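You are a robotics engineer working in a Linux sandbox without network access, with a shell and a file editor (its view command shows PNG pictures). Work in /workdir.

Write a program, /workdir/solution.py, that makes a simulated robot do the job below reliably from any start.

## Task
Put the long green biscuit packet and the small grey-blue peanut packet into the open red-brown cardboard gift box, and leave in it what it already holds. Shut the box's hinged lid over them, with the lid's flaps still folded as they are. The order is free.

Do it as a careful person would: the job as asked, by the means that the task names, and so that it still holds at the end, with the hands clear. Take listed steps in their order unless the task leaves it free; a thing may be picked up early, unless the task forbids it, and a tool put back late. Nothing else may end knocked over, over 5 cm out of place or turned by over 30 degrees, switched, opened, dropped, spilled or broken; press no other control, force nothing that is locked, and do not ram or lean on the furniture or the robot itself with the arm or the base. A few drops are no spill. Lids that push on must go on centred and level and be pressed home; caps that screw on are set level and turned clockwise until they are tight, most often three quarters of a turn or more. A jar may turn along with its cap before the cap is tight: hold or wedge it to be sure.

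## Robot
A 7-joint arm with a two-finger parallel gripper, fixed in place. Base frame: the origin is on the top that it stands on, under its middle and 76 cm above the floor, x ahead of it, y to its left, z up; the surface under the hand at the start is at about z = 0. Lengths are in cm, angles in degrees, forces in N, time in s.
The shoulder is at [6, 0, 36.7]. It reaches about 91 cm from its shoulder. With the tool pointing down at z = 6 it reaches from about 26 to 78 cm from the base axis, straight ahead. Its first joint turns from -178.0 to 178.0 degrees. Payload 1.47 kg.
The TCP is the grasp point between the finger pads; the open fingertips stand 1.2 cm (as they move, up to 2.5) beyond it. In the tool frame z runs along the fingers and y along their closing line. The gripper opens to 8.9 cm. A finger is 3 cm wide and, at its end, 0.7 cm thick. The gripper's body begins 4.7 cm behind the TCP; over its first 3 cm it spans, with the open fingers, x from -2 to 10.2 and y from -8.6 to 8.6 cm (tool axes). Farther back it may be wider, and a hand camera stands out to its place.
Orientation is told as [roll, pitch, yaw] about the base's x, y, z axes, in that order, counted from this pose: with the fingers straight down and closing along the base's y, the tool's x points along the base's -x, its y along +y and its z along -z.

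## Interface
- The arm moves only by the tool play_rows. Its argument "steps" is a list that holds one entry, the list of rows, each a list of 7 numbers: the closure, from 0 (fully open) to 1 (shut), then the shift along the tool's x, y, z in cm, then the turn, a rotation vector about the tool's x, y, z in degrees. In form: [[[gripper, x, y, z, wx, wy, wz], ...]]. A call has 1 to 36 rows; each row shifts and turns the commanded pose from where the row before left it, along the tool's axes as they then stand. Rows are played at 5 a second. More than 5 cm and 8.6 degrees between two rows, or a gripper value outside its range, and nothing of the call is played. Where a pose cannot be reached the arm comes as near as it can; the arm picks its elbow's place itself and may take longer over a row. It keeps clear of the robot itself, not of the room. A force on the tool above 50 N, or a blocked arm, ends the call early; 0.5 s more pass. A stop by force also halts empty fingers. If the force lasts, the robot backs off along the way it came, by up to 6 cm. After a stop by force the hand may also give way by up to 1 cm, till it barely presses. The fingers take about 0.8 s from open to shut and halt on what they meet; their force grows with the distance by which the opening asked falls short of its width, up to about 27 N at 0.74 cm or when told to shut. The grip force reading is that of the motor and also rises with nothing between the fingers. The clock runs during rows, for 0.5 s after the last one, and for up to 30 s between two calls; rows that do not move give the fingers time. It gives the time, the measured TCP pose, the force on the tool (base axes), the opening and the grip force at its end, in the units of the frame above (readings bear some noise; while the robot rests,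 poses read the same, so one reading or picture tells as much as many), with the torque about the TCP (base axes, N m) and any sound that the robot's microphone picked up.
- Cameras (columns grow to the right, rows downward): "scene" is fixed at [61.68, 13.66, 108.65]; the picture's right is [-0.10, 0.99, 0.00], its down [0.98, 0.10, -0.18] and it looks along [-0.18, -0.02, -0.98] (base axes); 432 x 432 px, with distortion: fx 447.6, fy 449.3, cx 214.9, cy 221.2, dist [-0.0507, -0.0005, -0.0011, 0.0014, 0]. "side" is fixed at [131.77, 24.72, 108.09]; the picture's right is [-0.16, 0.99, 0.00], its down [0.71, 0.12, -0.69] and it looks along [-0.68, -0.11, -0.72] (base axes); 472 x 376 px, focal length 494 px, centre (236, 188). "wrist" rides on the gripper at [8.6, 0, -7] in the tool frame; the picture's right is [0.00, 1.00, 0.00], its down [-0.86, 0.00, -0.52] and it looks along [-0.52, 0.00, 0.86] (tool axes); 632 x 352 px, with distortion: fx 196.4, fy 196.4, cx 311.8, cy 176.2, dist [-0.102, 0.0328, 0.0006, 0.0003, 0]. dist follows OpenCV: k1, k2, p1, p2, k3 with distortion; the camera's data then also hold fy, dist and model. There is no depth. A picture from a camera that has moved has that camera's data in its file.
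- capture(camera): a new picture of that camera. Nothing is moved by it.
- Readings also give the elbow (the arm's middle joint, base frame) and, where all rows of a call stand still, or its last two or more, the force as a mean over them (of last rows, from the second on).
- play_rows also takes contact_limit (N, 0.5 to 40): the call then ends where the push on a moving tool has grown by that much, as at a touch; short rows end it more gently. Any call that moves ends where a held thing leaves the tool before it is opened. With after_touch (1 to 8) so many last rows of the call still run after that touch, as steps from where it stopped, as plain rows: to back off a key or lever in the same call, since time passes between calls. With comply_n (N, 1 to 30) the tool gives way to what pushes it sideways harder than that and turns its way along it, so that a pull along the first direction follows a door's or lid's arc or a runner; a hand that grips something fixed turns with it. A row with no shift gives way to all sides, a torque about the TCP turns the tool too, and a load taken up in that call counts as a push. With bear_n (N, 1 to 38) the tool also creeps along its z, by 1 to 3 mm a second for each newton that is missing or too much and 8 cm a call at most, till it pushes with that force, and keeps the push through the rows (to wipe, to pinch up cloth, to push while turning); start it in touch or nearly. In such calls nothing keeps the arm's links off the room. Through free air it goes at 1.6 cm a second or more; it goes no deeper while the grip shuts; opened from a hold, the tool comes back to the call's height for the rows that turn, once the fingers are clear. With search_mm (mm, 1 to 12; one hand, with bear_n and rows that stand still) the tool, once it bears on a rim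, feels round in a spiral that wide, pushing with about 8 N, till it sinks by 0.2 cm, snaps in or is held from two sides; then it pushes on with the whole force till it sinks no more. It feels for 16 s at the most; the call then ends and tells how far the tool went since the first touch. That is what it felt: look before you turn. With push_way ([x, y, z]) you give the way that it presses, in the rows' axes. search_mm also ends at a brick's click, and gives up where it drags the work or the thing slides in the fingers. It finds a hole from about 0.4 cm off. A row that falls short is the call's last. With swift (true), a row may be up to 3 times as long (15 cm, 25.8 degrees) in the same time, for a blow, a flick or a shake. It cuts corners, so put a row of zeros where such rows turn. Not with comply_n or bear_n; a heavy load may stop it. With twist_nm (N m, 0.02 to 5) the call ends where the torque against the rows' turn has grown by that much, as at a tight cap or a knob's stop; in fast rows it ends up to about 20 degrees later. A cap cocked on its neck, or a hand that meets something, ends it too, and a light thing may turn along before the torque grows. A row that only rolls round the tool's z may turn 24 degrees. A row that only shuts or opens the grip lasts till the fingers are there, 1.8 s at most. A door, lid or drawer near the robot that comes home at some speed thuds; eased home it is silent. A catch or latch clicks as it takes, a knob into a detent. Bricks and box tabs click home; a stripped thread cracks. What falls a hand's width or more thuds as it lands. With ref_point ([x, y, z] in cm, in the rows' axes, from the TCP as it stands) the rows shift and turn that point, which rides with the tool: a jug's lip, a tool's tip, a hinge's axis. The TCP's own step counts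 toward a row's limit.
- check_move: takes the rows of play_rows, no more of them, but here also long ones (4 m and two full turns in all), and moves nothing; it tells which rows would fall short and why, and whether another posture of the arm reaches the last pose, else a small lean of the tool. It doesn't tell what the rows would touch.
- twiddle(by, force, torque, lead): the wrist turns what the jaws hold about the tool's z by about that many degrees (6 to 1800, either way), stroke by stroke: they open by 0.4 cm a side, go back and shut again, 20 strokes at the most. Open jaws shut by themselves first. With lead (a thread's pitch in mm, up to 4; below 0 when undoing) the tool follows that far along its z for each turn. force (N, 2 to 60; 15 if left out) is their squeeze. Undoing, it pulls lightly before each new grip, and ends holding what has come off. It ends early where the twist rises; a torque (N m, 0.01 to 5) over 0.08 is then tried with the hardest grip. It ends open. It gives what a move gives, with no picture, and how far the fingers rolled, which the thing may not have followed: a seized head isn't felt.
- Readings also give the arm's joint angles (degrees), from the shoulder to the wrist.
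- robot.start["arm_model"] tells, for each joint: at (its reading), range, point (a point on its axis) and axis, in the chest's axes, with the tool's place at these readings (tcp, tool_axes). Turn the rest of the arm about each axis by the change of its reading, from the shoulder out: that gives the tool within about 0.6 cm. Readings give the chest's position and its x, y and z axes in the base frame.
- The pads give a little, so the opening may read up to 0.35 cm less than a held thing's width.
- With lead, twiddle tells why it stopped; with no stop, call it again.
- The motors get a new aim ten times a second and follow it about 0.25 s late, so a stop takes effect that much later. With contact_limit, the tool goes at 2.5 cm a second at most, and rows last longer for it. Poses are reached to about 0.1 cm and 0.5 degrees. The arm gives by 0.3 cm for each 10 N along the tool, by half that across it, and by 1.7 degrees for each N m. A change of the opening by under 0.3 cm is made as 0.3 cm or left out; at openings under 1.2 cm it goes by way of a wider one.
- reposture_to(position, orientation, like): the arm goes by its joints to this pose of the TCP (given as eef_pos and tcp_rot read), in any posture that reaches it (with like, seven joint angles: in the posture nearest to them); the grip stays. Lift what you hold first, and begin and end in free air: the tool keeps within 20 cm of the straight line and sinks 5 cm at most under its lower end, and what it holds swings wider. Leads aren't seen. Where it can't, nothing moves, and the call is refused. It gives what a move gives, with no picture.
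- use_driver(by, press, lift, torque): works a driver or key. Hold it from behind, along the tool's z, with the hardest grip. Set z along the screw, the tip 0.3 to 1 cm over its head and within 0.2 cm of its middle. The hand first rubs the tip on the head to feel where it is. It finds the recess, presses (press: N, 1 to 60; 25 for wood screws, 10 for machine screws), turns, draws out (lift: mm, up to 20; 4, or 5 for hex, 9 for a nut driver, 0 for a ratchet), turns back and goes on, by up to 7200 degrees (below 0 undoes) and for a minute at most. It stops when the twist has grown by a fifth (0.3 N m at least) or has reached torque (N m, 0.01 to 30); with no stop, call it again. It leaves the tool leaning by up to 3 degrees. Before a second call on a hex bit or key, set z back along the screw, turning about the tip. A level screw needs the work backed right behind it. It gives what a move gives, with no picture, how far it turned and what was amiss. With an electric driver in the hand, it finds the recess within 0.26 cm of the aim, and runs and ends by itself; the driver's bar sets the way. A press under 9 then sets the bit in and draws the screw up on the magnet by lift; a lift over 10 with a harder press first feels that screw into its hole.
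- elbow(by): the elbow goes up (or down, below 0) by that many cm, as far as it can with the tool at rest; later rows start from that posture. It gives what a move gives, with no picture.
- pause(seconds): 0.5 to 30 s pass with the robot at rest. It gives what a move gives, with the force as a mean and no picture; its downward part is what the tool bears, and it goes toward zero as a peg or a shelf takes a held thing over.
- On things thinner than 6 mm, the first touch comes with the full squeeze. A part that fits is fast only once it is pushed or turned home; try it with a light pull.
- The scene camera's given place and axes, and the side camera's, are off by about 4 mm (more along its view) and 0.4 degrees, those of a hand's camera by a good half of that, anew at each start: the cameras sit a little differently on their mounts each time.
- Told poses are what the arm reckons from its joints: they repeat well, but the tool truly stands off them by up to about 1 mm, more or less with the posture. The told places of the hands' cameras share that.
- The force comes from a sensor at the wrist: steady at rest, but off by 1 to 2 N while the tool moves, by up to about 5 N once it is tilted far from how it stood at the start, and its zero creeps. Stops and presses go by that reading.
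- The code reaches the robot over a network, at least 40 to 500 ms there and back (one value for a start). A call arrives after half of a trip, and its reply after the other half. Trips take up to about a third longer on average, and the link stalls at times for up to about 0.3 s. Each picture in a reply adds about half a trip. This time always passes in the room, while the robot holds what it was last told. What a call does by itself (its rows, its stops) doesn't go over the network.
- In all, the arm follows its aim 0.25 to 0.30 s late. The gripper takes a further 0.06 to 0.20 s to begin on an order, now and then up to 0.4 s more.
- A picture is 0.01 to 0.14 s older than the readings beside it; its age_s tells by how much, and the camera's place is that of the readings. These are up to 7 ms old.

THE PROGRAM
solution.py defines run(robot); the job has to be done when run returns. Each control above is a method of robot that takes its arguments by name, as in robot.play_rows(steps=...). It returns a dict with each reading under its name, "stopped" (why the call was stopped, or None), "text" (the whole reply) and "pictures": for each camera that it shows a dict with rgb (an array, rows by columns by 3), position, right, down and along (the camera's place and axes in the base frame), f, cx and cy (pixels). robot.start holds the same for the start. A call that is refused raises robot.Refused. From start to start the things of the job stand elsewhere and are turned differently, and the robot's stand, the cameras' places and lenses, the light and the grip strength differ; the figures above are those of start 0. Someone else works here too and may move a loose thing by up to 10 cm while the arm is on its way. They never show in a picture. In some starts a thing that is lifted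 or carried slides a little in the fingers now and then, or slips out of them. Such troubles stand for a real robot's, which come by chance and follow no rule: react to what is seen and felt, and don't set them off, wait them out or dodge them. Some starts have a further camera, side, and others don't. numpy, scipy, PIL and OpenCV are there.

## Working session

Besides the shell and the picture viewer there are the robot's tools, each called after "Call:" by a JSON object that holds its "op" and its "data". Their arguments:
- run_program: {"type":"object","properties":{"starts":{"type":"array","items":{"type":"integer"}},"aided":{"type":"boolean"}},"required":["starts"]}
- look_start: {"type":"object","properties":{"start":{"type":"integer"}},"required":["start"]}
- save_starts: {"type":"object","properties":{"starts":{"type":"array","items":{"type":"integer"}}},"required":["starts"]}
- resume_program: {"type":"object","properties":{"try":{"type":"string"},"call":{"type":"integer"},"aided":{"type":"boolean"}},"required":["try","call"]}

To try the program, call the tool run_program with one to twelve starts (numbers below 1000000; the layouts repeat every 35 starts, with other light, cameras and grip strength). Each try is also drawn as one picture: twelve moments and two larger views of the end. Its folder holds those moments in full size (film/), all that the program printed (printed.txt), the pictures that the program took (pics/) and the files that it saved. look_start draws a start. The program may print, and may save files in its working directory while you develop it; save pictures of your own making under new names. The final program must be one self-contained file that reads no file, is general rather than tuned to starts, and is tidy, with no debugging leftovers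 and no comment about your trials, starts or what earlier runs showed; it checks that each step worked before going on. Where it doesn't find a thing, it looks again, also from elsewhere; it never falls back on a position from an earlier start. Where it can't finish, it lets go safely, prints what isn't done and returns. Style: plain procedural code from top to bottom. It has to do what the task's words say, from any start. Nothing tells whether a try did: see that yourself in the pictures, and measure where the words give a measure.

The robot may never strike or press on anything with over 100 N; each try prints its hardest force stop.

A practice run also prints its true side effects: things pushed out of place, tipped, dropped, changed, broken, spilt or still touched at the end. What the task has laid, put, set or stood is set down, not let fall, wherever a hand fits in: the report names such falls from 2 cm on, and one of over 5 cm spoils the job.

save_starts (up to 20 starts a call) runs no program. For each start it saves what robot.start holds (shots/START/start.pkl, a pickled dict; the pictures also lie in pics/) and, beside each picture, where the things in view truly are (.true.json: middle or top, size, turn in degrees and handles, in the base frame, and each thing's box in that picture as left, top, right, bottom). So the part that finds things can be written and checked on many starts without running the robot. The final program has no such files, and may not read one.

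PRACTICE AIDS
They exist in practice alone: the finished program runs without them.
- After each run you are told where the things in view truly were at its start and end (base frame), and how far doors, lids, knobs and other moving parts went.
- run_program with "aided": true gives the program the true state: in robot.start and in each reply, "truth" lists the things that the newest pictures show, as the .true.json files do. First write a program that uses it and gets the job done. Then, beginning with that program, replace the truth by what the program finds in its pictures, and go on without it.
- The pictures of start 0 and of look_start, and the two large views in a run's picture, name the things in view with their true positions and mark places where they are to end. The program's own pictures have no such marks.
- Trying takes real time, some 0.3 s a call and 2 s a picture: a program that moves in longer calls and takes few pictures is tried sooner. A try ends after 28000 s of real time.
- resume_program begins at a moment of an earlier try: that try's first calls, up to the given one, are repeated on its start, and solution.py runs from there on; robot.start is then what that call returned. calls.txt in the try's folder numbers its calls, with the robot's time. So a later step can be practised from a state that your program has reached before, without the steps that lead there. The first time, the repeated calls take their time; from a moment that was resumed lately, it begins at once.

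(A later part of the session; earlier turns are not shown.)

Call:
{"op": "run_program", "data": {"starts": [164,165,166,167,168,169,170,171,172,173,174]}}

```text
start 164: the program ran to its end; ended at 224 s after 94 calls; force stops 0; side effects: none; picture: runs/021_start164/film.png
truly, at the start (base frame, cm): biscuit packet middle [57.0, 53.0, 1.0], turned -165.0 degrees; gift box middle [47.0, 30.7, 3.2], turned 51.0 degrees; peanut packet middle [18.0, 21.6, 1.0], turned 166.0 degrees; box lid middle [40.4, 35.4, 13.0], turned to -10.0 degrees (shut 90.0, open -90.0); box tuck flap middle [40.5, 35.3, 19.7], turned to 102.0 degrees (shut 90.0, open 0.0); box left lid wing middle [36.6, 27.4, 13.0], turned to 88.0 degrees (shut 90.0, open 0.0)
truly, at the end (base frame, cm): biscuit packet middle [49.0, 33.1, 1.0]; gift box middle [47.0, 30.7, 3.2], turned 51.0 degrees; peanut packet middle [48.6, 32.0, 2.7]; box lid middle [46.7, 30.4, 6.4], turned to 90.0 degrees (shut 90.0, open -90.0); box tuck flap middle [51.8, 26.3, 5.1], turned to 102.0 degrees (shut 90.0, open 0.0); box right lid wing middle [51.8, 37.4, 4.4], turned to 88.0 degrees (shut 90.0, open 0.0); box left lid wing middle [40.9, 23.9, 4.4], turned to 88.0 degrees (shut 90.0, open 0.0); wafer bar middle [42.8, 25.4, 2.5], turned 51.0 degrees; handful of shredded paper middle [44.2, 27.2, 0.9], turned 51.0 degrees; upper blank front wall middle [65.7, 15.7, 0.2], turned to 0.0 degrees (shut 90.0, open 0.0); lower blank right front tab middle [58.4, 8.4, 0.1], turned to -0.0 degrees (shut 90.0, open 0.0); upper blank right front tab middle [57.9, 7.0, 0.2], turned to -0.0 degrees (shut 90.0, open 0.0); upper blank left front tab middle [73.2, 24.8, 0.2], turned to 0.0 degrees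 (shut 90.0, open 0.0); lower blank left front tab middle [74.3, 25.7, 0.1], turned to 0.0 degrees (shut 90.0, open 0.0); flat box blank middle [73.3, 9.2, 0.2], turned -131.0 degrees; upper blank right wall middle [65.5, 0.2, 0.2], turned to 0.0 degrees (shut 90.0, open 0.0)
truly, parts that move: box lid turns from 90 (shut) to -90 (open) degrees: -10 at the start, -10 to 90 on the way, 90 at the end; box tuck flap turns from 90 (shut) to 0 (open) degrees: 102 at the start, 102 to 102 on the way, 102 at the end; box left lid wing turns from 90 (shut) to 0 (open) degrees: 88 at the start, 88 to 88 on the way, 88 at the end; box right lid wing turns from 90 (shut) to 0 (open) degrees: 88 at the start, 88 to 88 on the way, 88 at the end; lower blank right front tab turns from 90 (shut) to 0 (open) degrees: -0 at the start, -0 to -0 on the way, -0 at the end; upper blank front wall turns from 90 (shut) to 0 (open) degrees: 0 at the start, 0 to 0 on the way, 0 at the end; lower blank front wall turns from 90 (shut) to 0 (open) degrees: 0 at the start, 0 to 0 on the way, 0 at the end; upper blank right front tab turns from 90 (shut) to 0 (open) degrees: -0 at the start, -0 to -0 on the way, -0 at the end
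failed move 137.0 stopped in row 11: the force on the tool changed by as much as was ask
drag peanut packet 143.9 True
Done: both packets are in the box and its lid is shut.
cpu 80

start 165: the program ran to its end; ended at 156 s after 80 calls; force stops 0; side effects: none; picture: runs/021_start165/film.png
truly, at the start (base frame, cm): biscuit packet middle [52.2, 41.9, 1.0], turned 139.0 degrees; gift box middle [45.3, 18.5, 3.2], turned 161.0 degrees; peanut packet middle [27.7, 28.3, 1.0], turned 12.0 degrees; box lid middle [43.0, 10.8, 13.0], turned to -10.0 degrees (shut 90.0, open -90.0); box right lid wing middle [35.5, 15.6, 13.0], turned to 88.0 degrees (shut 90.0, open 0.0); box tuck flap middle [43.0, 10.9, 19.7], turned to 102.0 degrees (shut 90.0, open 0.0); box left lid wing middle [51.9, 9.8, 13.0], turned to 88.0 degrees (shut 90.0, open 0.0); handful of shredded paper middle [49.5, 17.1, 0.9], turned 161.0 degrees
truly, at the end (base frame, cm): biscuit packet middle [42.0, 19.2, 1.0]; gift box middle [45.3, 18.5, 3.2], turned 161.0 degrees; peanut packet middle [43.2, 19.3, 2.6]; box lid middle [45.7, 18.3, 6.4], turned to 90.0 degrees (shut 90.0, open -90.0); box tuck flap middle [47.8, 24.5, 5.1], turned to 102.0 degrees (shut 90.0, open 0.0); box right lid wing middle [37.3, 20.8, 4.4], turned to 88.0 degrees (shut 90.0, open 0.0); box left lid wing middle [53.7, 15.1, 4.4], turned to 88.0 degrees (shut 90.0, open 0.0); wafer bar middle [51.6, 16.3, 2.5], turned 161.0 degrees; handful of shredded paper middle [49.5, 17.1, 0.9], turned 161.0 degrees; lower blank right front tab middle [54.9, 4.9, 0.1], turned to -0.0 degrees (shut 90.0, open 0.0); upper blank right front tab middle [54.3, 3.5, 0.2], turned to -0.0 degrees (shut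 90.0, open 0.0); upper blank front wall middle [62.2, 12.2, 0.2], turned to 0.0 degrees (shut 90.0, open 0.0); lower blank front wall middle [63.0, 13.3, 0.1], turned to 0.0 degrees (shut 90.0, open 0.0); piece of tape middle [51.7, -13.2, 7.6], turned -143.0 degrees; lower blank right wall middle [62.3, -2.2, 0.1], turned to 0.0 degrees (shut 90.0, open 0.0); gift with a red bow middle [29.5, -14.4, 10.0], turned -134.0 degrees
truly, parts that move: box lid turns from 90 (shut) to -90 (open) degrees: -10 at the start, -10 to 90 on the way, 90 at the end; box right lid wing turns from 90 (shut) to 0 (open) degrees: 88 at the start, 88 to 88 on the way, 88 at the end; box tuck flap turns from 90 (shut) to 0 (open) degrees: 102 at the start, 102 to 102 on the way, 102 at the end; box left lid wing turns from 90 (shut) to 0 (open) degrees: 88 at the start, 88 to 88 on the way, 88 at the end; lower blank right front tab turns from 90 (shut) to 0 (open) degrees: -0 at the start, -0 to -0 on the way, -0 at the end; upper blank right front tab turns from 90 (shut) to 0 (open) degrees: -0 at the start, -0 to -0 on the way, -0 at the end; upper blank front wall turns from 90 (shut) to 0 (open) degrees: 0 at the start, 0 to 0 on the way, 0 at the end; lower blank front wall turns from 90 (shut) to 0 (open) degrees: 0 at the start, 0 to 0 on the way, 0 at the end
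Done: both packets are in the box and its lid is shut.
cpu 49

start 166: the program ran to its end; ended at 250 s after 94 calls; force stops 0; side effects: none; picture: runs/021_start166/film.png
truly, at the start (base frame, cm): biscuit packet middle [88.4, 3.9, 1.0], turned 74.0 degrees; gift box middle [84.3, -17.4, 3.2], turned 172.0 degrees; peanut packet middle [35.2, 6.4, 1.0], turned 4.0 degrees; box lid middle [83.5, -25.4, 13.0], turned to -10.0 degrees (shut 90.0, open -90.0); gift with a red bow middle [40.7, -31.0, 10.0], turned -179.0 degrees; maroon gift middle [40.9, -31.1, 3.2], turned 179.0 degrees; gift with a pink bow middle [40.5, -50.3, 10.0], turned 179.0 degrees; box right lid wing middle [75.2, -22.2, 13.0], turned to 88.0 degrees (shut 90.0, open 0.0)
truly, at the end (base frame, cm): biscuit packet middle [82.7, -16.0, 1.7]; gift box middle [84.3, -17.4, 3.2], turned 172.0 degrees; peanut packet middle [81.8, -15.8, 3.2]; box lid middle [84.7, -17.5, 6.4], turned to 90.0 degrees (shut 90.0, open -90.0); box right lid wing middle [76.0, -16.6, 4.4], turned to 88.0 degrees (shut 90.0, open 0.0); box tuck flap middle [85.6, -11.0, 5.1], turned to 102.0 degrees (shut 90.0, open 0.0); box left lid wing middle [93.2, -19.2, 4.4], turned to 88.0 degrees (shut 90.0, open 0.0); wafer bar middle [91.0, -18.3, 2.5], turned 172.0 degrees; handful of shredded paper middle [88.7, -18.0, 0.9], turned 172.0 degrees; upper blank front wall middle [82.6, -35.4, 0.2], turned to 0.0 degrees (shut 90.0, open 0.0); lower blank front wall middle [84.0, -35.2, 0.1], turned to 0.0 degrees (shut 90.0, open 0.0); upper blank right front tab middle [70.9, -36.0, 0.2], turned to -0.0 degrees (shut 90.0, open 0.0); upper blank left front tab middle [94.2, -34.3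, 0.2], turned to 0.0 degrees (shut 90.0, open 0.0); lower blank left front tab middle [95.7, -34.4, 0.1], turned to 0.0 degrees (shut 90.0, open 0.0); flat box blank middle [83.3, -45.3, 0.2], turned -176.0 degrees; upper blank right wall middle [71.4, -46.2, 0.2], turned to 0.0 degrees (shut 90.0, open 0.0)
truly, parts that move: box lid turns from 90 (shut) to -90 (open) degrees: -10 at the start, -10 to 90 on the way, 90 at the end; box right lid wing turns from 90 (shut) to 0 (open) degrees: 88 at the start, 88 to 88 on the way, 88 at the end; box tuck flap turns from 90 (shut) to 0 (open) degrees: 102 at the start, 102 to 102 on the way, 102 at the end; box left lid wing turns from 90 (shut) to 0 (open) degrees: 88 at the start, 88 to 88 on the way, 88 at the end; upper blank front wall turns from 90 (shut) to 0 (open) degrees: 0 at the start, 0 to 0 on the way, 0 at the end; lower blank front wall turns from 90 (shut) to 0 (open) degrees: 0 at the start, 0 to 0 on the way, 0 at the end; lower blank right front tab turns from 90 (shut) to 0 (open) degrees: -0 at the start, -0 to -0 on the way, -0 at the end; upper blank right front tab turns from 90 (shut) to 0 (open) degrees: -0 at the start, -0 to -0 on the way, -0 at the end
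drag biscuit packet 84.7 True
Done: both packets are in the box and its lid is shut.
cpu 94

start 167: the program ran to its end; ended at 199 s after 93 calls; force stops 0; side effects: none; picture: runs/021_start167/film.png
truly, at the start (base frame, cm): biscuit packet middle [55.1, 62.9, 1.0], turned -31.0 degrees; gift box middle [52.5, 19.4, 3.2], turned -106.0 degrees; peanut packet middle [20.7, 26.4, 1.0], turned -141.0 degrees; box lid middle [60.4, 17.5, 13.0], turned to -10.0 degrees (shut 90.0, open -90.0); box tuck flap middle [60.2, 17.6, 19.7], turned to 102.0 degrees (shut 90.0, open 0.0); box left lid wing middle [60.9, 26.4, 13.0], turned to 88.0 degrees (shut 90.0, open 0.0); box right lid wing middle [55.9, 9.8, 13.0], turned to 88.0 degrees (shut 90.0, open 0.0); wafer bar middle [54.4, 25.9, 2.5], turned -106.0 degrees; handful of shredded paper middle [53.7, 23.6, 0.9], turned -106.0 degrees
truly, at the end (base frame, cm): biscuit packet middle [51.8, 16.0, 1.0]; gift box middle [52.5, 19.4, 3.2], turned -106.0 degrees; peanut packet middle [50.7, 18.1, 2.7]; box lid middle [52.7, 19.8, 6.4], turned to 90.0 degrees (shut 90.0, open -90.0); box tuck flap middle [46.4, 21.6, 5.1], turned to 102.0 degrees (shut 90.0, open 0.0); box right lid wing middle [50.6, 11.3, 4.4], turned to 88.0 degrees (shut 90.0, open 0.0); box left lid wing middle [55.5, 28.0, 4.4], turned to 88.0 degrees (shut 90.0, open 0.0); wafer bar middle [54.4, 25.9, 2.5], turned -106.0 degrees; handful of shredded paper middle [53.7, 23.7, 0.9], turned -106.0 degrees; lower blank right front tab middle [62.0, 12.0, 0.1], turned to -0.0 degrees (shut 90.0, open 0.0); upper blank right front tab middle [61.4, 10.6, 0.2], turned to -0.0 degrees (shut 90.0, open 0.0);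 upper blank front wall middle [69.3, 19.2, 0.2], turned to 0.0 degrees (shut 90.0, open 0.0); lower blank front wall middle [70.1, 20.4, 0.1], turned to 0.0 degrees (shut 90.0, open 0.0); piece of tape middle [58.8, -6.1, 7.6], turned -142.0 degrees; gift with a red bow middle [36.6, -7.3, 10.0], turned -134.0 degrees; lower blank right wall middle [69.4, 4.9, 0.1], turned to 0.0 degrees (shut 90.0, open 0.0)
truly, parts that move: box lid turns from 90 (shut) to -90 (open) degrees: -10 at the start, -10 to 90 on the way, 90 at the end; box tuck flap turns from 90 (shut) to 0 (open) degrees: 102 at the start, 102 to 102 on the way, 102 at the end; box left lid wing turns from 90 (shut) to 0 (open) degrees: 88 at the start, 88 to 88 on the way, 88 at the end; box right lid wing turns from 90 (shut) to 0 (open) degrees: 88 at the start, 88 to 88 on the way, 88 at the end; upper blank front wall turns from 90 (shut) to 0 (open) degrees: 0 at the start, 0 to 0 on the way, 0 at the end; upper blank right wall turns from 90 (shut) to 0 (open) degrees: 0 at the start, 0 to 0 on the way, 0 at the end; tape roll turns from 0 (shut) to 360 (open) degrees: -0 at the start, -0 to -0 on the way, -0 at the end; upper blank right front tab turns from 90 (shut) to 0 (open) degrees: -0 at the start, -0 to -0 on the way, -0 at the end
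failed move 119.3 stopped in row 10: the force on the tool changed by as much as was ask
drag peanut packet 125.9 True
Done: both packets are in the box and its lid is shut.
cpu 70

start 168: the program ran to its end; ended at 281 s after 107 calls; force stops 0; side effects: none; picture: runs/021_start168/film.png
truly, at the start (base frame, cm): biscuit packet middle [86.7, -4.6, 1.0], turned 90.0 degrees; gift box middle [69.3, -18.3, 3.2], turned -73.0 degrees; peanut packet middle [19.9, 8.8, 1.0], turned -133.0 degrees; box lid middle [76.9, -15.5, 13.0], turned to -10.0 degrees (shut 90.0, open -90.0); box left lid wing middle [72.3, -7.8, 13.0], turned to 88.0 degrees (shut 90.0, open 0.0); box tuck flap middle [76.8, -15.5, 19.7], turned to 102.0 degrees (shut 90.0, open 0.0)
truly, at the end (base frame, cm): biscuit packet middle [70.7, -21.5, 1.0]; gift box middle [69.3, -18.3, 3.2], turned -73.0 degrees; peanut packet middle [69.3, -20.3, 2.7]; box lid middle [69.3, -17.9, 6.4], turned to 90.0 degrees (shut 90.0, open -90.0); box tuck flap middle [63.0, -19.9, 5.1], turned to 102.0 degrees (shut 90.0, open 0.0); box left lid wing middle [67.0, -9.5, 4.4], turned to 88.0 degrees (shut 90.0, open 0.0); box right lid wing middle [72.3, -26.1, 4.4], turned to 88.0 degrees (shut 90.0, open 0.0); wafer bar middle [67.3, -11.9, 2.5], turned -73.0 degrees; handful of shredded paper middle [68.0, -14.1, 0.9], turned -73.0 degrees; upper blank left front tab middle [74.2, -34.3, 0.2], turned to 0.0 degrees (shut 90.0, open 0.0); lower blank left front tab middle [75.7, -34.4, 0.1], turned to 0.0 degrees (shut 90.0, open 0.0); lower blank front wall middle [64.0, -35.2, 0.1], turned to 0.0 degrees (shut 90.0, open 0.0); upper blank front wall middle [62.6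, -35.4, 0.2], turned to 0.0 degrees (shut 90.0, open 0.0); lower blank right front tab middle [52.3, -35.4, 0.1], turned to -0.0 degrees (shut 90.0, open 0.0); upper blank right front tab middle [50.9, -36.0, 0.2], turned to -0.0 degrees (shut 90.0, open 0.0); upper blank left wall middle [75.2, -44.5, 0.2], turned to 0.0 degrees (shut 90.0, open 0.0)
truly, parts that move: box lid turns from 90 (shut) to -90 (open) degrees: -10 at the start, -10 to 90 on the way, 90 at the end; box left lid wing turns from 90 (shut) to 0 (open) degrees: 88 at the start, 88 to 88 on the way, 88 at the end; box tuck flap turns from 90 (shut) to 0 (open) degrees: 102 at the start, 102 to 102 on the way, 102 at the end; box right lid wing turns from 90 (shut) to 0 (open) degrees: 88 at the start, 88 to 88 on the way, 88 at the end; lower blank front wall turns from 90 (shut) to 0 (open) degrees: 0 at the start, 0 to 0 on the way, 0 at the end; upper blank front wall turns from 90 (shut) to 0 (open) degrees: 0 at the start, 0 to 0 on the way, 0 at the end; upper blank left front tab turns from 90 (shut) to 0 (open) degrees: 0 at the start, 0 to 0 on the way, 0 at the end; lower blank left front tab turns from 90 (shut) to 0 (open) degrees: 0 at the start, 0 to 0 on the way, 0 at the end
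drag biscuit packet 82.3 True
drag peanut packet 196.5 True
Done: both packets are in the box and its lid is shut.
cpu 112

start 169: the program ran to its end; ended at 465 s after 139 calls; force stops 0; side effects: none; picture: runs/021_start169/film.png
truly, at the start (base frame, cm): biscuit packet middle [55.1, 41.7, 1.0], turned -86.0 degrees; gift box middle [37.5, 13.2, 3.2], turned 133.0 degrees; peanut packet middle [20.9, 6.6, 1.0], turned -154.0 degrees; box lid middle [31.8, 7.4, 13.0], turned to -10.0 degrees (shut 90.0, open -90.0); box left lid wing middle [39.2, 2.4, 13.0], turned to 88.0 degrees (shut 90.0, open 0.0); box tuck flap middle [31.9, 7.5, 19.7], turned to 102.0 degrees (shut 90.0, open 0.0); gift with a red bow middle [33.0, -10.8, 10.0], turned -134.0 degrees; gift with a pink bow middle [46.5, -24.6, 10.0], turned -136.0 degrees; tape roll middle [60.9, -17.1, 7.8], turned to -0.0 degrees (shut 0.0, open 360.0); maroon gift middle [33.2, -10.7, 3.2], turned -135.0 degrees; wafer bar middle [42.0, 8.2, 2.5], turned 133.0 degrees; tape dispenser middle [58.6, -14.1, 4.5], turned -142.0 degrees; box right lid wing middle [27.4, 15.2, 13.0], turned to 88.0 degrees (shut 90.0, open 0.0); gift with a pink knot middle [46.6, -24.4, 3.2], turned -134.0 degrees; handful of shredded paper middle [40.5, 9.9, 0.9], turned 133.0 degrees; upper blank right front tab middle [57.9, 7.0, 0.2], turned to -0.0 degrees (shut 90.0, open 0.0)
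truly, at the end (base frame, cm): biscuit packet middle [35.3, 15.5, 1.0]; gift box middle [37.5, 13.2, 3.2], turned 133.0 degrees; peanut packet middle [20.9, 6.6, 1.0], turned -154.0 degrees; box lid middle [31.8, 7.4, 13.0], turned to -10.0 degrees (shut 90.0, open -90.0); box tuck flap middle [31.9, 7.5, 19.7], turned to 102.0 degrees (shut 90.0, open 0.0); box right lid wing middle [27.4, 15.2, 13.0], turned to 88.0 degrees (shut 90.0, open 0.0); box left lid wing middle [39.2, 2.4, 13.0], turned to 88.0 degrees (shut 90.0, open 0.0); gift with a red bow middle [33.0, -10.8, 10.0], turned -134.0 degrees; maroon gift middle [33.2, -10.7, 3.2], turned -135.0 degrees; wafer bar middle [42.0, 8.2, 2.5], turned 133.0 degrees; handful of shredded paper middle [40.5, 9.9, 0.9], turned 133.0 degrees; gift with a pink bow middle [46.5, -24.6, 10.0], turned -136.0 degrees
truly, parts that move: box lid turns from 90 (shut) to -90 (open) degrees: -10 at the start, -10 to -10 on the way, -10 at the end; box left lid wing turns from 90 (shut) to 0 (open) degrees: 88 at the start, 88 to 88 on the way, 88 at the end; box tuck flap turns from 90 (shut) to 0 (open) degrees: 102 at the start, 102 to 102 on the way, 102 at the end; tape roll turns from 0 (shut) to 360 (open) degrees: -0 at the start, -0 to -0 on the way, -0 at the end; box right lid wing turns from 90 (shut) to 0 (open) degrees: 88 at the start, 88 to 88 on the way, 88 at the end; upper blank right front tab turns from 90 (shut) to 0 (open) degrees: -0 at the start, -0 to -0 on the way, -0 at the end; lower blank right front tab turns from 90 (shut) to 0 (open) degrees: -0 at the start, -0 to -0 on the way, -0 at the end; upper blank front wall turns from 90 (shut) to 0 (open) degrees: 0 at the start, 0 to 0 on the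 way, 0 at the end
drag peanut packet 100.9 False
failed move 134.7 None
failed move 135.7 None
drag peanut packet 146.2 False
failed move 180.3 None
failed move 181.3 None
drag peanut packet 192.6 False
failed move 229.4 None
failed move 230.5 None
drag peanut packet 241.8 False
failed move 276.1 None
failed move 277.2 None
drag peanut packet 288.3 False
failed move 324.4 None
failed move 325.5 None
drag peanut packet 336.9 False
failed move 372.4 None
failed move 373.5 None
drag peanut packet 384.8 False
reposture refused 384.8 [20.12  6.71 28.  ]
failed move 418.0 None
failed move 419.0 None
drag peanut packet 429.3 False
failed move 462.0 None
failed move 463.1 None
Not done: the peanut packet could not be put into the box; its lid is left open.
cpu 269

start 170: the program ran to its end; ended at 205 s after 96 calls; force stops 0; side effects: none; picture: runs/021_start170/film.png
truly, at the start (base frame, cm): biscuit packet middle [46.5, -33.9, 1.0], turned -62.0 degrees; gift box middle [27.3, -54.2, 3.2], turned -116.0 degrees; peanut packet middle [15.6, -15.1, 1.0], turned -101.0 degrees; box lid middle [34.8, -57.3, 13.0], turned to -10.0 degrees (shut 90.0, open -90.0); piece of tape middle [-13.2, -51.7, 7.6], turned 127.0 degrees; gift with a red bow middle [-14.4, -29.5, 10.0], turned 136.0 degrees; box tuck flap middle [34.7, -57.3, 19.7], turned to 102.0 degrees (shut 90.0, open 0.0); upper blank right front tab middle [3.5, -54.3, 0.2], turned to -0.0 degrees (shut 90.0, open 0.0); lower blank right front tab middle [4.9, -54.9, 0.1], turned to -0.0 degrees (shut 90.0, open 0.0); box right lid wing middle [29.1, -64.3, 13.0], turned to 88.0 degrees (shut 90.0, open 0.0); box left lid wing middle [36.7, -48.6, 13.0], turned to 88.0 degrees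 (shut 90.0, open 0.0); tape roll middle [-20.6, -57.4, 7.8], turned to -0.0 degrees (shut 0.0, open 360.0); upper blank front wall middle [12.2, -62.2, 0.2], turned to 0.0 degrees (shut 90.0, open 0.0); upper blank right wall middle [-3.4, -61.9, 0.2], turned to 0.0 degrees (shut 90.0, open 0.0); lower blank right wall middle [-2.2, -62.3, 0.1], turned to 0.0 degrees (shut 90.0, open 0.0); maroon gift middle [-14.3, -29.7, 3.2], turned 134.0 degrees
truly, at the end (base frame, cm): biscuit packet middle [25.9, -57.3, 1.0]; gift box middle [27.3, -54.2, 3.2], turned -116.0 degrees; peanut packet middle [25.1, -55.2, 2.7]; box lid middle [27.6, -53.9, 6.4], turned to 90.0 degrees (shut 90.0, open -90.0); box tuck flap middle [21.7, -51.0, 5.1], turned to 102.0 degrees (shut 90.0, open 0.0); box right lid wing middle [24.1, -61.8, 4.4], turned to 88.0 degrees (shut 90.0, open 0.0); box left lid wing middle [31.7, -46.2, 4.4], turned to 88.0 degrees (shut 90.0, open 0.0); wafer bar middle [30.3, -48.1, 2.5], turned -116.0 degrees; handful of shredded paper middle [29.2, -50.2, 0.9], turned -116.0 degrees; upper blank front wall middle [12.2, -62.2, 0.2], turned to 0.0 degrees (shut 90.0, open 0.0); lower blank front wall middle [13.3, -63.0, 0.1], turned to 0.0 degrees (shut 90.0, open 0.0); upper blank left front tab middle [21.2, -69.6, 0.2], turned to 0.0 degrees (shut 90.0, open 0.0); lower blank left front tab middle [22.1, -70.8, 0.1], turned to 0.0 degrees (shut 90.0, open 0.0); upper blank right front tab middle [3.5, -54.3, 0.2], turned to -0.0 degrees (shut 90.0, open 0.0); flat box blank middle [5.7, -69.7, 0.2], turned 139.0 degrees; upper blank left wall middle [14.7, -77.5, 0.2], turned to 0.0 degrees (shut 90.0, open 0.0)
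truly, parts that move: box lid turns from 90 (shut) to -90 (open) degrees: -10 at the start, -10 to 90 on the way, 90 at the end; box tuck flap turns from 90 (shut) to 0 (open) degrees: 102 at the start, 102 to 102 on the way, 102 at the end; upper blank right front tab turns from 90 (shut) to 0 (open) degrees: -0 at the start, -0 to -0 on the way, -0 at the end; lower blank right front tab turns from 90 (shut) to 0 (open) degrees: -0 at the start, -0 to -0 on the way, -0 at the end; box right lid wing turns from 90 (shut) to 0 (open) degrees: 88 at the start, 88 to 88 on the way, 88 at the end; box left lid wing turns from 90 (shut) to 0 (open) degrees: 88 at the start, 88 to 88 on the way, 88 at the end; tape roll turns from 0 (shut) to 360 (open) degrees: -0 at the start, -0 to -0 on the way, -0 at the end; upper blank front wall turns from 90 (shut) to 0 (open) degrees: 0 at the start, 0 to 0 on the way, 0 at the end
drag peanut packet 127.7 True
reposture refused 127.7 [ 20.13 -21.37  28.  ]
Done: both packets are in the box and its lid is shut.
cpu 77

start 171: the program ran to its end; ended at 162 s after 80 calls; force stops 0; side effects: none; picture: runs/021_start171/film.png
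truly, at the start (base frame, cm): biscuit packet middle [51.9, 41.4, 1.0], turned 133.0 degrees; gift box middle [46.4, 22.7, 3.2], turned -132.0 degrees; peanut packet middle [22.2, 32.5, 1.0], turned -48.0 degrees; box lid middle [52.7, 17.7, 13.0], turned to -10.0 degrees (shut 90.0, open -90.0)
truly, at the end (base frame, cm): biscuit packet middle [44.2, 20.0, 1.0]; gift box middle [46.4, 22.8, 3.2], turned -132.0 degrees; peanut packet middle [44.6, 21.9, 2.7]; box lid middle [46.7, 23.0, 6.4], turned to 90.0 degrees (shut 90.0, open -90.0); box tuck flap middle [41.8, 27.4, 5.1], turned to 102.0 degrees (shut 90.0, open 0.0); box right lid wing middle [41.2, 16.3, 4.4], turned to 88.0 degrees (shut 90.0, open 0.0); box left lid wing middle [52.8, 29.2, 4.4], turned to 88.0 degrees (shut 90.0, open 0.0); wafer bar middle [50.9, 27.8, 2.5], turned -132.0 degrees; handful of shredded paper middle [49.3, 26.1, 0.9], turned -132.0 degrees; lower blank right front tab middle [58.4, 8.4, 0.1], turned to -0.0 degrees (shut 90.0, open 0.0); upper blank right front tab middle [57.9, 7.0, 0.2], turned to -0.0 degrees (shut 90.0, open 0.0); upper blank front wall middle [65.7, 15.7, 0.2], turned to 0.0 degrees (shut 90.0, open 0.0); lower blank front wall middle [66.6, 16.8, 0.1], turned to 0.0 degrees (shut 90.0, open 0.0); upper blank left front tab middle [73.2, 24.7, 0.2], turned to 0.0 degrees (shut 90.0, open 0.0); lower blank left front tab middle [74.3, 25.7, 0.1], turned to 0.0 degrees (shut 90.0, open 0.0); gift with a red bow middle [33.0, -10.8, 10.0], turned -134.0 degrees
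truly, parts that move: box lid turns from 90 (shut) to -90 (open) degrees: -10 at the start, -10 to 90 on the way, 90 at the end; box tuck flap turns from 90 (shut) to 0 (open) degrees: 102 at the start, 102 to 102 on the way, 102 at the end; box right lid wing turns from 90 (shut) to 0 (open) degrees: 88 at the start, 88 to 88 on the way, 88 at the end; box left lid wing turns from 90 (shut) to 0 (open) degrees: 88 at the start, 88 to 88 on the way, 88 at the end; lower blank right front tab turns from 90 (shut) to 0 (open) degrees: -0 at the start, -0 to -0 on the way, -0 at the end; upper blank right front tab turns from 90 (shut) to 0 (open) degrees: -0 at the start, -0 to -0 on the way, -0 at the end; upper blank front wall turns from 90 (shut) to 0 (open) degrees: 0 at the start, 0 to 0 on the way, 0 at the end; lower blank front wall turns from 90 (shut) to 0 (open) degrees: 0 at the start, 0 to 0 on the way, 0 at the end
Done: both packets are in the box and its lid is shut.
cpu 54

start 172: the program ran to its end; ended at 174 s after 80 calls; force stops 0; side effects: none; picture: runs/021_start172/film.png
truly, at the start (base frame, cm): biscuit packet middle [67.2, 5.0, 1.0], turned 6.0 degrees; gift box middle [52.9, -16.4, 3.2], turned 9.0 degrees; peanut packet middle [29.9, 5.6, 1.0], turned -160.0 degrees; box lid middle [51.2, -8.4, 13.0], turned to -10.0 degrees (shut 90.0, open -90.0); box tuck flap middle [51.2, -8.6, 19.7], turned to 102.0 degrees (shut 90.0, open 0.0); box left lid wing middle [42.9, -11.9, 13.0], turned to 88.0 degrees (shut 90.0, open 0.0); box right lid wing middle [60.1, -9.0, 13.0], turned to 88.0 degrees (shut 90.0, open 0.0)
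truly, at the end (base frame, cm): biscuit packet middle [56.3, -15.4, 1.0]; gift box middle [52.9, -16.4, 3.2], turned 9.0 degrees; peanut packet middle [54.9, -16.4, 2.7]; box lid middle [52.5, -16.3, 6.4], turned to 90.0 degrees (shut 90.0, open -90.0); box tuck flap middle [53.6, -22.8, 5.1], turned to 102.0 degrees (shut 90.0, open 0.0); box right lid wing middle [61.0, -14.5, 4.4], turned to 88.0 degrees (shut 90.0, open 0.0); box left lid wing middle [43.9, -17.4, 4.4], turned to 88.0 degrees (shut 90.0, open 0.0); wafer bar middle [46.3, -17.5, 2.5], turned 9.0 degrees; handful of shredded paper middle [48.6, -17.1, 0.9], turned 9.0 degrees; upper blank front wall middle [52.6, -35.4, 0.2], turned to 0.0 degrees (shut 90.0, open 0.0); lower blank front wall middle [54.0, -35.2, 0.1], turned to 0.0 degrees (shut 90.0, open 0.0); upper blank left front tab middle [64.2, -34.3, 0.2], turned to 0.0 degrees (shut 90.0, open 0.0); lower blank right front tab middle [42.3, -35.4, 0.1], turned to -0.0 degrees (shut 90.0, open 0.0); upper blank right front tab middle [40.9, -36.0, 0.2], turned to -0.0 degrees (shut 90.0, open 0.0); lower blank left front tab middle [65.7, -34.4, 0.1], turned to 0.0 degrees (shut 90.0, open 0.0); flat box blank middle [53.3, -45.3, 0.2], turned -176.0 degrees
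truly, parts that move: box lid turns from 90 (shut) to -90 (open) degrees: -10 at the start, -10 to 90 on the way, 90 at the end; box tuck flap turns from 90 (shut) to 0 (open) degrees: 102 at the start, 102 to 102 on the way, 102 at the end; box left lid wing turns from 90 (shut) to 0 (open) degrees: 88 at the start, 88 to 88 on the way, 88 at the end; box right lid wing turns from 90 (shut) to 0 (open) degrees: 88 at the start, 88 to 88 on the way, 88 at the end; upper blank front wall turns from 90 (shut) to 0 (open) degrees: 0 at the start, 0 to 0 on the way, 0 at the end; lower blank front wall turns from 90 (shut) to 0 (open) degrees: 0 at the start, 0 to 0 on the way, 0 at the end; lower blank right front tab turns from 90 (shut) to 0 (open) degrees: -0 at the start, -0 to -0 on the way, -0 at the end; upper blank right front tab turns from 90 (shut) to 0 (open) degrees: -0 at the start, -0 to -0 on the way, -0 at the end
Done: both packets are in the box and its lid is shut.
cpu 50

start 173: the program ran to its end; ended at 173 s after 80 calls; force stops 0; side effects: none; picture: runs/021_start173/film.png
truly, at the start (base frame, cm): biscuit packet middle [50.6, 55.7, 1.0], turned 76.0 degrees; gift box middle [44.5, 18.0, 3.2], turned -44.0 degrees; peanut packet middle [20.3, 32.7, 1.0], turned -14.0 degrees; box lid middle [49.8, 24.1, 13.0], turned to -10.0 degrees (shut 90.0, open -90.0); box tuck flap middle [49.7, 24.0, 19.7], turned to 102.0 degrees (shut 90.0, open 0.0); box left lid wing middle [42.2, 28.7, 13.0], turned to 88.0 degrees (shut 90.0, open 0.0); box right lid wing middle [54.6, 16.6, 13.0], turned to 88.0 degrees (shut 90.0, open 0.0); gift with a red bow middle [33.0, -10.8, 10.0], turned -134.0 degrees; wafer bar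 middle [39.7, 22.7, 2.5], turned -44.0 degrees; handful of shredded paper middle [41.3, 21.1, 0.9], turned -44.0 degrees; maroon gift middle [33.2, -10.7, 3.2], turned -135.0 degrees
truly, at the end (base frame, cm): biscuit packet middle [46.8, 15.4, 1.0]; gift box middle [44.5, 18.0, 3.2], turned -44.0 degrees; peanut packet middle [45.1, 15.9, 2.7]; box lid middle [44.3, 18.4, 6.4], turned to 90.0 degrees (shut 90.0, open -90.0); box tuck flap middle [39.7, 13.7, 5.1], turned to 102.0 degrees (shut 90.0, open 0.0); box right lid wing middle [50.7, 12.6, 4.4], turned to 88.0 degrees (shut 90.0, open 0.0); box left lid wing middle [38.3, 24.7, 4.4], turned to 88.0 degrees (shut 90.0, open 0.0); wafer bar middle [39.7, 22.7, 2.5], turned -44.0 degrees; handful of shredded paper middle [41.3, 21.1, 0.9], turned -44.0 degrees; gift with a red bow middle [33.0, -10.8, 10.0], turned -134.0 degrees; upper blank right front tab middle [57.9, 7.0, 0.2], turned to -0.0 degrees (shut 90.0, open 0.0); lower blank right front tab middle [58.4, 8.4, 0.1], turned to -0.0 degrees (shut 90.0, open 0.0); maroon gift middle [33.2, -10.7, 3.2], turned -135.0 degrees; upper blank front wall middle [65.7, 15.7, 0.2], turned to 0.0 degrees (shut 90.0, open 0.0); lower blank front wall middle [66.6, 16.9, 0.1], turned to 0.0 degrees (shut 90.0, open 0.0); lower blank right wall middle [65.8, 1.4, 0.1], turned to 0.0 degrees (shut 90.0, open 0.0)
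truly, parts that move: box lid turns from 90 (shut) to -90 (open) degrees: -10 at the start, -10 to 90 on the way, 90 at the end; box tuck flap turns from 90 (shut) to 0 (open) degrees: 102 at the start, 102 to 102 on the way, 102 at the end; box left lid wing turns from 90 (shut) to 0 (open) degrees: 88 at the start, 88 to 88 on the way, 88 at the end; box right lid wing turns from 90 (shut) to 0 (open) degrees: 88 at the start, 88 to 88 on the way, 88 at the end; upper blank right front tab turns from 90 (shut) to 0 (open) degrees: -0 at the start, -0 to -0 on the way, -0 at the end; upper blank front wall turns from 90 (shut) to 0 (open) degrees: 0 at the start, 0 to 0 on the way, 0 at the end; upper blank right wall turns from 90 (shut) to 0 (open) degrees: 0 at the start, 0 to 0 on the way, 0 at the end; tape roll turns from 0 (shut) to 360 (open) degrees: -0 at the start, -0 to -0 on the way, -0 at the end
Done: both packets are in the box and its lid is shut.
cpu 52

start 174: the program ran to its end; ended at 199 s after 83 calls; force stops 0; side effects: none; picture: runs/021_start174/film.png
truly, at the start (base frame, cm): biscuit packet middle [33.8, 47.1, 1.0], turned -143.0 degrees; gift box middle [48.2, 26.4, 3.2], turned 142.0 degrees; peanut packet middle [19.7, 7.5, 1.0], turned -96.0 degrees; box lid middle [43.6, 19.7, 13.0], turned to -10.0 degrees (shut 90.0, open -90.0); box tuck flap middle [43.7, 19.8, 19.7], turned to 102.0 degrees (shut 90.0, open 0.0); box right lid wing middle [38.0, 26.7, 13.0], turned to 88.0 degrees (shut 90.0, open 0.0); box left lid wing middle [51.7, 16.0, 13.0], turned to 88.0 degrees (shut 90.0, open 0.0); wafer bar middle [53.5, 22.2, 2.5], turned 142.0 degrees; handful of shredded paper middle [51.7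, 23.6, 0.9], turned 142.0 degrees
truly, at the end (base frame, cm): gift box middle [48.3, 26.4, 3.2], turned 142.0 degrees; peanut packet middle [47.5, 28.8, 2.5]; box lid middle [48.5, 26.0, 6.4], turned to 90.0 degrees (shut 90.0, open -90.0); box tuck flap middle [52.6, 31.2, 5.1], turned to 102.0 degrees (shut 90.0, open 0.0); box right lid wing middle [41.4, 31.1, 4.4], turned to 88.0 degrees (shut 90.0, open 0.0); box left lid wing middle [55.2, 20.4, 4.4], turned to 88.0 degrees (shut 90.0, open 0.0); wafer bar middle [53.6, 22.2, 2.5], turned 142.0 degrees; lower blank right front tab middle [58.4, 8.4, 0.1], turned to -0.0 degrees (shut 90.0, open 0.0); upper blank right front tab middle [57.9, 7.0, 0.2], turned to -0.0 degrees (shut 90.0, open 0.0); upper blank front wall middle [65.7, 15.7, 0.2], turned to 0.0 degrees (shut 90.0, open 0.0); lower blank front wall middle [66.6, 16.9, 0.1], turned to 0.0 degrees (shut 90.0, open 0.0); upper blank left front tab middle [73.2, 24.8, 0.2], turned to 0.0 degrees (shut 90.0, open 0.0); lower blank left front tab middle [74.3, 25.7, 0.1], turned to 0.0 degrees (shut 90.0, open 0.0); lower blank right wall middle [65.8, 1.4, 0.1], turned to 0.0 degrees (shut 90.0, open 0.0); upper blank right wall middle [65.5, 0.2, 0.2], turned to 0.0 degrees (shut 90.0, open 0.0); gift with a red bow middle [33.0, -10.8, 10.0], turned -134.0 degrees
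truly, parts that move: box lid turns from 90 (shut) to -90 (open) degrees: -10 at the start, -10 to 90 on the way, 90 at the end; box tuck flap turns from 90 (shut) to 0 (open) degrees: 102 at the start, 102 to 102 on the way, 102 at the end; box right lid wing turns from 90 (shut) to 0 (open) degrees: 88 at the start, 88 to 88 on the way, 88 at the end; box left lid wing turns from 90 (shut) to 0 (open) degrees: 88 at the start, 88 to 88 on the way, 88 at the end; lower blank right front tab turns from 90 (shut) to 0 (open) degrees: -0 at the start, -0 to -0 on the way, -0 at the end; upper blank right front tab turns from 90 (shut) to 0 (open) degrees: -0 at the start, -0 to -0 on the way, -0 at the end; upper blank front wall turns from 90 (shut) to 0 (open) degrees: 0 at the start, 0 to 0 on the way, 0 at the end; lower blank front wall turns from 90 (shut) to 0 (open) degrees: 0 at the start, 0 to 0 on the way, 0 at the end
Done: both packets are in the box and its lid is shut.
cpu 59
```

```bash
cd /workdir/dev; sed -n '/plan_transfer (peanut/,$p' ../runs/021_start169/log.txt | head -60 | cut -c1-230; grep FAILED ../runs/021_start169/log.txt | cut -c1-200; grep -E "plan_transfer|plan_drag" ../runs/021_start169/log.txt | cut -c1-220
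```

```text
plan_transfer (peanut packet [ 20.9   6.4 206.    1.3]) -> ([170.97  -4.61   5.58   0.18   1.28   0.3    3.85 190.36  -2.5   13.84] 22.02) [21.4]
awkward 20.12
plan_drag (peanut packet [ 20.9   6.4 206.    1.3]) -> ((([19.55 32.54 28.  ] <3>) ([19.98 15.74 11.22] <3>) ([20.1  10.74  6.22] <3>) ([20.18  7.73  3.22] <3>)) 2.99 19.09) [5.6]
    132.5 at [20.16, 6.5, 27.97] [5.5, -4.7, -73.0] gap 3.16 F [0.1, -0.3, -0.3] J [74, -92, -27, 172, -35, 100, -38] 
  pic wrist #24
fit_box 1 ([ 37.85  12.89 133.5  100.  ] 0.67) before 82/107 after 80
box_moved () -> False [0.3]
    134.7 at [20.51, 6.6, 20.34] [5.2, -4.6, -73.2] gap 8.37 F [0.1, 0.0, 0.0] J [83, -115, -57, 181, -64, 117, -26] FAILED [20.64  6.38  8.  ] None
    135.7 at [20.5, 6.61, 20.1] [5.2, -4.8, -73.2] gap 8.37 F [0.0, 0.1, -0.2] J [82, -115, -57, 181, -64, 117, -27] FAILED [20.21  6.55 28.  ] None
  pic scene #25
  pic wrist #26
  pic side #27
find_packets (peanut packet) -> (([ 20.2   6.  200.    1.3] 0.79) ([ 57.4   7.8 140.    1.3] 0.42) ([ 74.2  26.4 320.    1.3] 0.41) ([34.6 37.2 80.   1.3] 0.40)) [1.4]
    140.4 at [20.59, 6.61, 28.06] [5.3, -4.8, -73.1] gap 8.37 F [0.2, 0.1, -0.3] J [92, -100, -34, 169, -43, 112, -24] 
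    144.2 at [25.12, -9.38, 27.98] [-5.7, 29.7, -104.0] gap 8.37 F [-1.0, -0.8, -0.6] J [-44, -33, -4, 155, 19, 80, -132] 
  pic wrist #28
    146.2 at [30.0, -10.29, 27.94] [-5.9, 29.7, -104.0] gap 8.37 F [-1.2, -0.6, -0.5] J [-41, -23, -2, 149, 23, 76, -130] 
  pic wrist #29
fit_packet (peanut packet [ 20.2   6.  200.    1.3] 14.00) -> ([ 20.75   6.7  206.     1.3 ] 0.82) [0.5]
fit_packet (peanut packet [ 20.2   6.  200.    1.3] 14.00) -> ([ 20.75   6.7  204.     1.3 ] 0.85) [0.5]
right_colour (peanut packet [ 20.75   6.7  204.     1.3 ]) -> True [0.0]
plan_transfer (peanut packet [ 20.75   6.7  204.     1.3 ]) -> ([169.67   9.95  -1.46   0.55   1.76  -0.64   3.64 191.32   1.21  10.88] 21.89) [21.7]
awkward 19.90
plan_drag (peanut packet [ 20.75   6.7  204.     1.3 ]) -> ((([19.81 32.56 28.  ] <3>) ([20.73 15.69 11.34] <3>) ([21.   10.63  6.34] <3>) ([21.17  7.59  3.34] <3>)) 3.43 19.51) [5.3]
    177.1 at [21.61, 4.59, 28.02] [-1.4, 9.9, -76.2] gap 8.37 F [-0.4, 0.0, -0.6] J [4, -69, -1, 171, 8, 82, -102] 
  pic wrist #30
fit_box 1 ([ 37.56  13.18 134.6  100.  ] 0.61) before 73/90 after 73
box_moved () -> False [0.3]
    180.3 at [21.25, 5.66, 15.74] [-1.5, 10.1, -76.3] gap 8.37 F [-0.4, -0.2, -0.1] J [50, -107, -85, 181, -75, 102, -50] FAILED [20.97  6.3   7.95] None
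    181.3 at [21.24, 5.61, 15.73] [-1.5, 9.9, -76.3] gap 8.37 F [-0.5, -0.1, -0.2] J [50, -107, -84, 181, -75, 102, -50] FAILED [21.69  4.52 28.  ] None
  pic scene #31
  pic wrist #32
  pic side #33
find_packets (peanut packet) -> (([ 21.4   6.  200.    1.3] 0.75) ([ 57.4   7.8 140.    1.3] 0.42) ([ 74.2  26.4 320.    1.3] 0.41) ([34.6 37.2 80.   1.3] 0.40)) [1.3]
    186.4 at [21.27, 5.63, 28.01] [-1.4, 9.9, -76.3] gap 8.37 F [-0.5, -0.4, -0.6] J [68, -98, -44, 168, -38, 101, -43] 
    190.6 at [12.36, 21.68, 28.0] [19.7, 29.6, 173.6] gap 8.37 F [0.8, -0.1, 0.3] J [93, -25, 4, 150, -21, 82, 116] 
  pic wrist #34
    192.6 at [10.98, 17.09, 28.01] [19.7, 29.6, 173.7] gap 8.37 F [0.9, 0.2, 0.1] J [96, -35, 5, 158, -18, 86, 117] 
  pic wrist #35
fit_packet (peanut packet [ 21.4   6.  200.    1.3] 14.00) -> ([ 21.    6.4 206.    1.3] 0.86) [0.4]
fit_packet (peanut packet [ 21.4   6.  200.    1.3] 14.00) -> ([ 20.85   6.55 206.     1.3 ] 0.86) [0.4]
right_colour (peanut packet [ 20.85   6.55 206.     1.3 ]) -> True [0.0]
plan_transfer (peanut packet [ 20.85   6.55 206.     1.3 ]) -> ([169.09  10.83  -1.9    0.39   1.71  -0.44   4.09 187.94   6.08  12.35] 21.28) [21.1]
awkward 19.23
plan_drag (peanut packet [ 20.85   6.55 206.     1.3 ]) -> ((([21.9  37.17 28.  ] <3>) ([20.78 17.26 11.28] <3>) ([20.44 11.31  6.28] <3>) ([20.24  7.74  3.28] <3>)) 3.64 19.58) [5.0]
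    225.7 at [21.68, 4.88, 28.0] [-1.9, 10.7, -74.7] gap 8.37 F [-0.8, 0.0, -0.6] J [5, -67, -2, 170, 9, 81, -103] 
  pic wrist #36
fit_box 1 ([ 37.56  13.18 134.6  100.  ] 0.61) before 74/89 after 73
box_moved () -> False [0.3]
    229.4 at [21.24, 5.8, 14.69] [-1.9, 10.9, -75.0] gap 8.37 F [-0.4, 0.0, -0.6] J [49, -104, -89, 181, -78, 99, -53] FAILED [21.06  6.26  7.98] None
    230.5 at [21.24, 5.8, 14.68] [-1.9, 10.9, -75.0] gap 8.37 F [-0.4, 0.1, -0.7] J [49, -104, -89, 181, -78, 99, -53] FAILED [21.69  4.9  28.  ] None
  pic scene #37
  pic wrist #38
  pic side #39
find_packets (peanut packet) -> (([ 21.4   6.  200.    1.3] 0.73) ([ 57.4   7.8 140.    1.3] 0.42) ([ 74.2  26.4 320.    1.3] 0.41) ([ 34.6  37.2 100.    1.3] 0.41)) [1.3]
    235.4 at [21.28, 5.8, 27.98] [-1.8, 10.8, -75.0] gap 8.37 F [-0.4, -0.5, -0.7] J [67, -97, -45, 167, -37, 100, -45] 
    239.8 at [12.3, 21.67, 27.96] [19.7, 29.7, 173.9] gap 8.37 F [1.0, -0.1, 0.1] J [93, -25, 4, 151, -21, 82, 116] 
  pic wrist #40
    241.8 at [10.99, 17.05, 27.98] [19.9, 29.7, 173.8] gap 8.37 F [1.0, 0.0, 0.0] J [96, -35, 6, 157, -18, 86, 117] 
  pic wrist #41
    134.7 at [20.51, 6.6, 20.34] [5.2, -4.6, -73.2] gap 8.37 F [0.1, 0.0, 0.0] J [83, -115, -57, 181, -64, 117, -26] FAILED [20.64  6.38  8.  ] None
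    135.7 at [20.5, 6.61, 20.1] [5.2, -4.8, -73.2] gap 8.37 F [0.0, 0.1, -0.2] J [82, -115, -57, 181, -64, 117, -27] FAILED [20.21  6.55 28.  ] None
    180.3 at [21.25, 5.66, 15.74] [-1.5, 10.1, -76.3] gap 8.37 F [-0.4, -0.2, -0.1] J [50, -107, -85, 181, -75, 102, -50] FAILED [20.97  6.3   7.95] None
    181.3 at [21.24, 5.61, 15.73] [-1.5, 9.9, -76.3] gap 8.37 F [-0.5, -0.1, -0.2] J [50, -107, -84, 181, -75, 102, -50] FAILED [21.69  4.52 28.  ] None
    229.4 at [21.24, 5.8, 14.69] [-1.9, 10.9, -75.0] gap 8.37 F [-0.4, 0.0, -0.6] J [49, -104, -89, 181, -78, 99, -53] FAILED [21.06  6.26  7.98] None
    230.5 at [21.24, 5.8, 14.68] [-1.9, 10.9, -75.0] gap 8.37 F [-0.4, 0.1, -0.7] J [49, -104, -89, 181, -78, 99, -53] FAILED [21.69  4.9  28.  ] None
    276.1 at [21.47, 5.47, 15.47] [-1.2, 9.7, -73.6] gap 8.37 F [-0.4, 0.0, -0.3] J [50, -99, -82, 181, -73, 94, -55] FAILED [21.14  6.11  7.94] None
    277.2 at [21.48, 5.42, 15.48] [-1.2, 9.3, -73.6] gap 8.37 F [-0.5, -0.1, -0.6] J [50, -99, -82, 181, -73, 94, -54] FAILED [21.99  4.19 28.  ] None
    324.4 at [21.38, 5.45, 14.67] [-2.2, 9.5, -75.0] gap 8.37 F [-0.4, 0.0, -0.8] J [50, -98, -85, 181, -76, 94, -53] FAILED [21.12  6.03  7.97] None
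    325.5 at [21.39, 5.44, 14.67] [-2.2, 9.4, -75.0] gap 8.37 F [-0.5, 0.1, -1.0] J [50, -98, -85, 181, -76, 94, -53] FAILED [21.99  4.37 28.  ] None
    372.4 at [21.43, 5.43, 14.64] [-2.3, 9.5, -75.2] gap 8.37 F [-0.5, 0.0, -0.8] J [51, -98, -85, 181, -76, 94, -53] FAILED [21.12  6.03  7.97] None
    373.5 at [21.44, 5.43, 14.64] [-2.3, 9.5, -75.2] gap 8.37 F [-0.5, -0.1, -0.8] J [50, -98, -85, 181, -76, 94, -53] FAILED [21.99  4.37 28.  ] None
    418.0 at [20.41, 6.71, 20.37] [5.5, -4.7, -73.7] gap 8.37 F [0.3, -0.4, -0.4] J [84, -116, -56, 181, -64, 117, -25] FAILED [20.57  6.53  8.  ] None
    419.0 at [20.42, 6.72, 20.16] [5.6, -4.6, -73.7] gap 8.37 F [0.0, -0.1, -0.6] J [83, -116, -57, 181, -64, 117, -26] FAILED [20.12  6.71 28.  ] None
    462.0 at [21.25, 5.65, 15.77] [-1.5, 10.0, -76.4] gap 8.37 F [-0.5, -0.4, -0.5] J [50, -107, -84, 181, -75, 102, -50] FAILED [20.97  6.3   7.95] None
    463.1 at [21.24, 5.6, 15.76] [-1.5, 9.8, -76.3] gap 8.37 F [-0.5, -0.3, -0.6] J [50, -107, -84, 181, -75, 102, -50] FAILED [21.69  4.52 28.  ] None
plan_transfer (biscuit packet [ 55.1  41.6 274.    1.3]) -> ([  1.86  -5.8   -0.41   0.     3.47  -0.06   2.84 -88.97 -17.24  -0.03] 1.07) [4.5]
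plan_transfer (peanut packet [ 20.9   6.4 206.    1.3]) -> ([170.97  -4.61   5.58   0.18   1.28   0.3    3.85 190.36  -2.5   13.84] 22.02) [21.4]
plan_drag (peanut packet [ 20.9   6.4 206.    1.3]) -> ((([19.55 32.54 28.  ] <3>) ([19.98 15.74 11.22] <3>) ([20.1  10.74  6.22] <3>) ([20.18  7.73  3.22] <3>)) 2.99 19.09) [5.6]
plan_transfer (peanut packet [ 20.75   6.7  204.     1.3 ]) -> ([169.67   9.95  -1.46   0.55   1.76  -0.64   3.64 191.32   1.21  10.88] 21.89) [21.7]
plan_drag (peanut packet [ 20.75   6.7  204.     1.3 ]) -> ((([19.81 32.56 28.  ] <3>) ([20.73 15.69 11.34] <3>) ([21.   10.63  6.34] <3>) ([21.17  7.59  3.34] <3>)) 3.43 19.51) [5.3]
plan_transfer (peanut packet [ 20.85   6.55 206.     1.3 ]) -> ([169.09  10.83  -1.9    0.39   1.71  -0.44   4.09 187.94   6.08  12.35] 21.28) [21.1]
plan_drag (peanut packet [ 20.85   6.55 206.     1.3 ]) -> ((([21.9  37.17 28.  ] <3>) ([20.78 17.26 11.28] <3>) ([20.44 11.31  6.28] <3>) ([20.24  7.74  3.28] <3>)) 3.64 19.58) [5.0]
plan_transfer (peanut packet [ 20.9    6.55 206.     1.3 ]) -> ([170.43   9.43  -1.23   0.63   0.64  -0.05   4.11 -21.92   4.86 -14.43] 21.49) [19.8]
plan_drag (peanut packet [ 20.9    6.55 206.     1.3 ]) -> ((([21.64 36.95 28.  ] <3>) ([20.71 17.21 11.28] <3>) ([20.42 11.3   6.28] <3>) ([20.26  7.76  3.28] <3>)) 3.59 19.21) [4.5]
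plan_transfer (peanut packet [ 20.85   6.4  206.     1.3 ]) -> ([169.     9.49  -2.1    0.56   0.99   0.06   4.34  11.53   7.08 -16.61] 21.50) [20.7]
plan_drag (peanut packet [ 20.85   6.4  206.     1.3 ]) -> ((([21.68 35.88 28.  ] <3>) ([20.7  16.73 11.3 ] <3>) ([20.41 11.    6.3 ] <3>) ([20.23  7.56  3.3 ] <3>)) 3.73 19.27) [4.9]
plan_transfer (peanut packet [ 20.85   6.4  206.     1.3 ]) -> ([169.     9.49  -2.1    0.56   0.99   0.06   4.34  11.53   7.08 -16.61] 21.50) [19.8]
plan_drag (peanut packet [ 20.85   6.4  206.     1.3 ]) -> ((([18.79 31.8  28.  ] <3>) ([20.32 15.17 11.32] <3>) ([20.78 10.18  6.32] <3>) ([21.05  7.19  3.32] <3>)) 3.72 19.56) [5.0]
plan_transfer (peanut packet [ 20.85   6.55 206.     1.3 ]) -> ([170.17  -4.52   5.69   0.19   2.58  -0.94   3.65 177.92   3.12   7.47] 22.26) [19.4]
plan_drag (peanut packet [ 20.85   6.55 206.     1.3 ]) -> ((([22.64 37.23 28.  ] <3>) ([21.   17.37 11.25] <3>) ([20.5  11.45  6.25] <3>) ([20.21  7.89  3.25] <3>)) 3.39 19.10) [4.8]
plan_transfer (peanut packet [ 20.75   6.7  204.     1.3 ]) -> ([169.67   9.95  -1.46   0.55   1.76  -0.64   3.64 191.32   1.21  10.88] 21.89) [20.4]
plan_drag (peanut packet [ 20.75   6.7  204.     1.3 ]) -> ((([21.01 36.64 28.  ] <3>) ([20.36 17.27 11.25] <3>) ([20.16 11.49  6.25] <3>) ([20.04  8.02  3.25] <3>)) 2.98 19.62) [5.0]
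```

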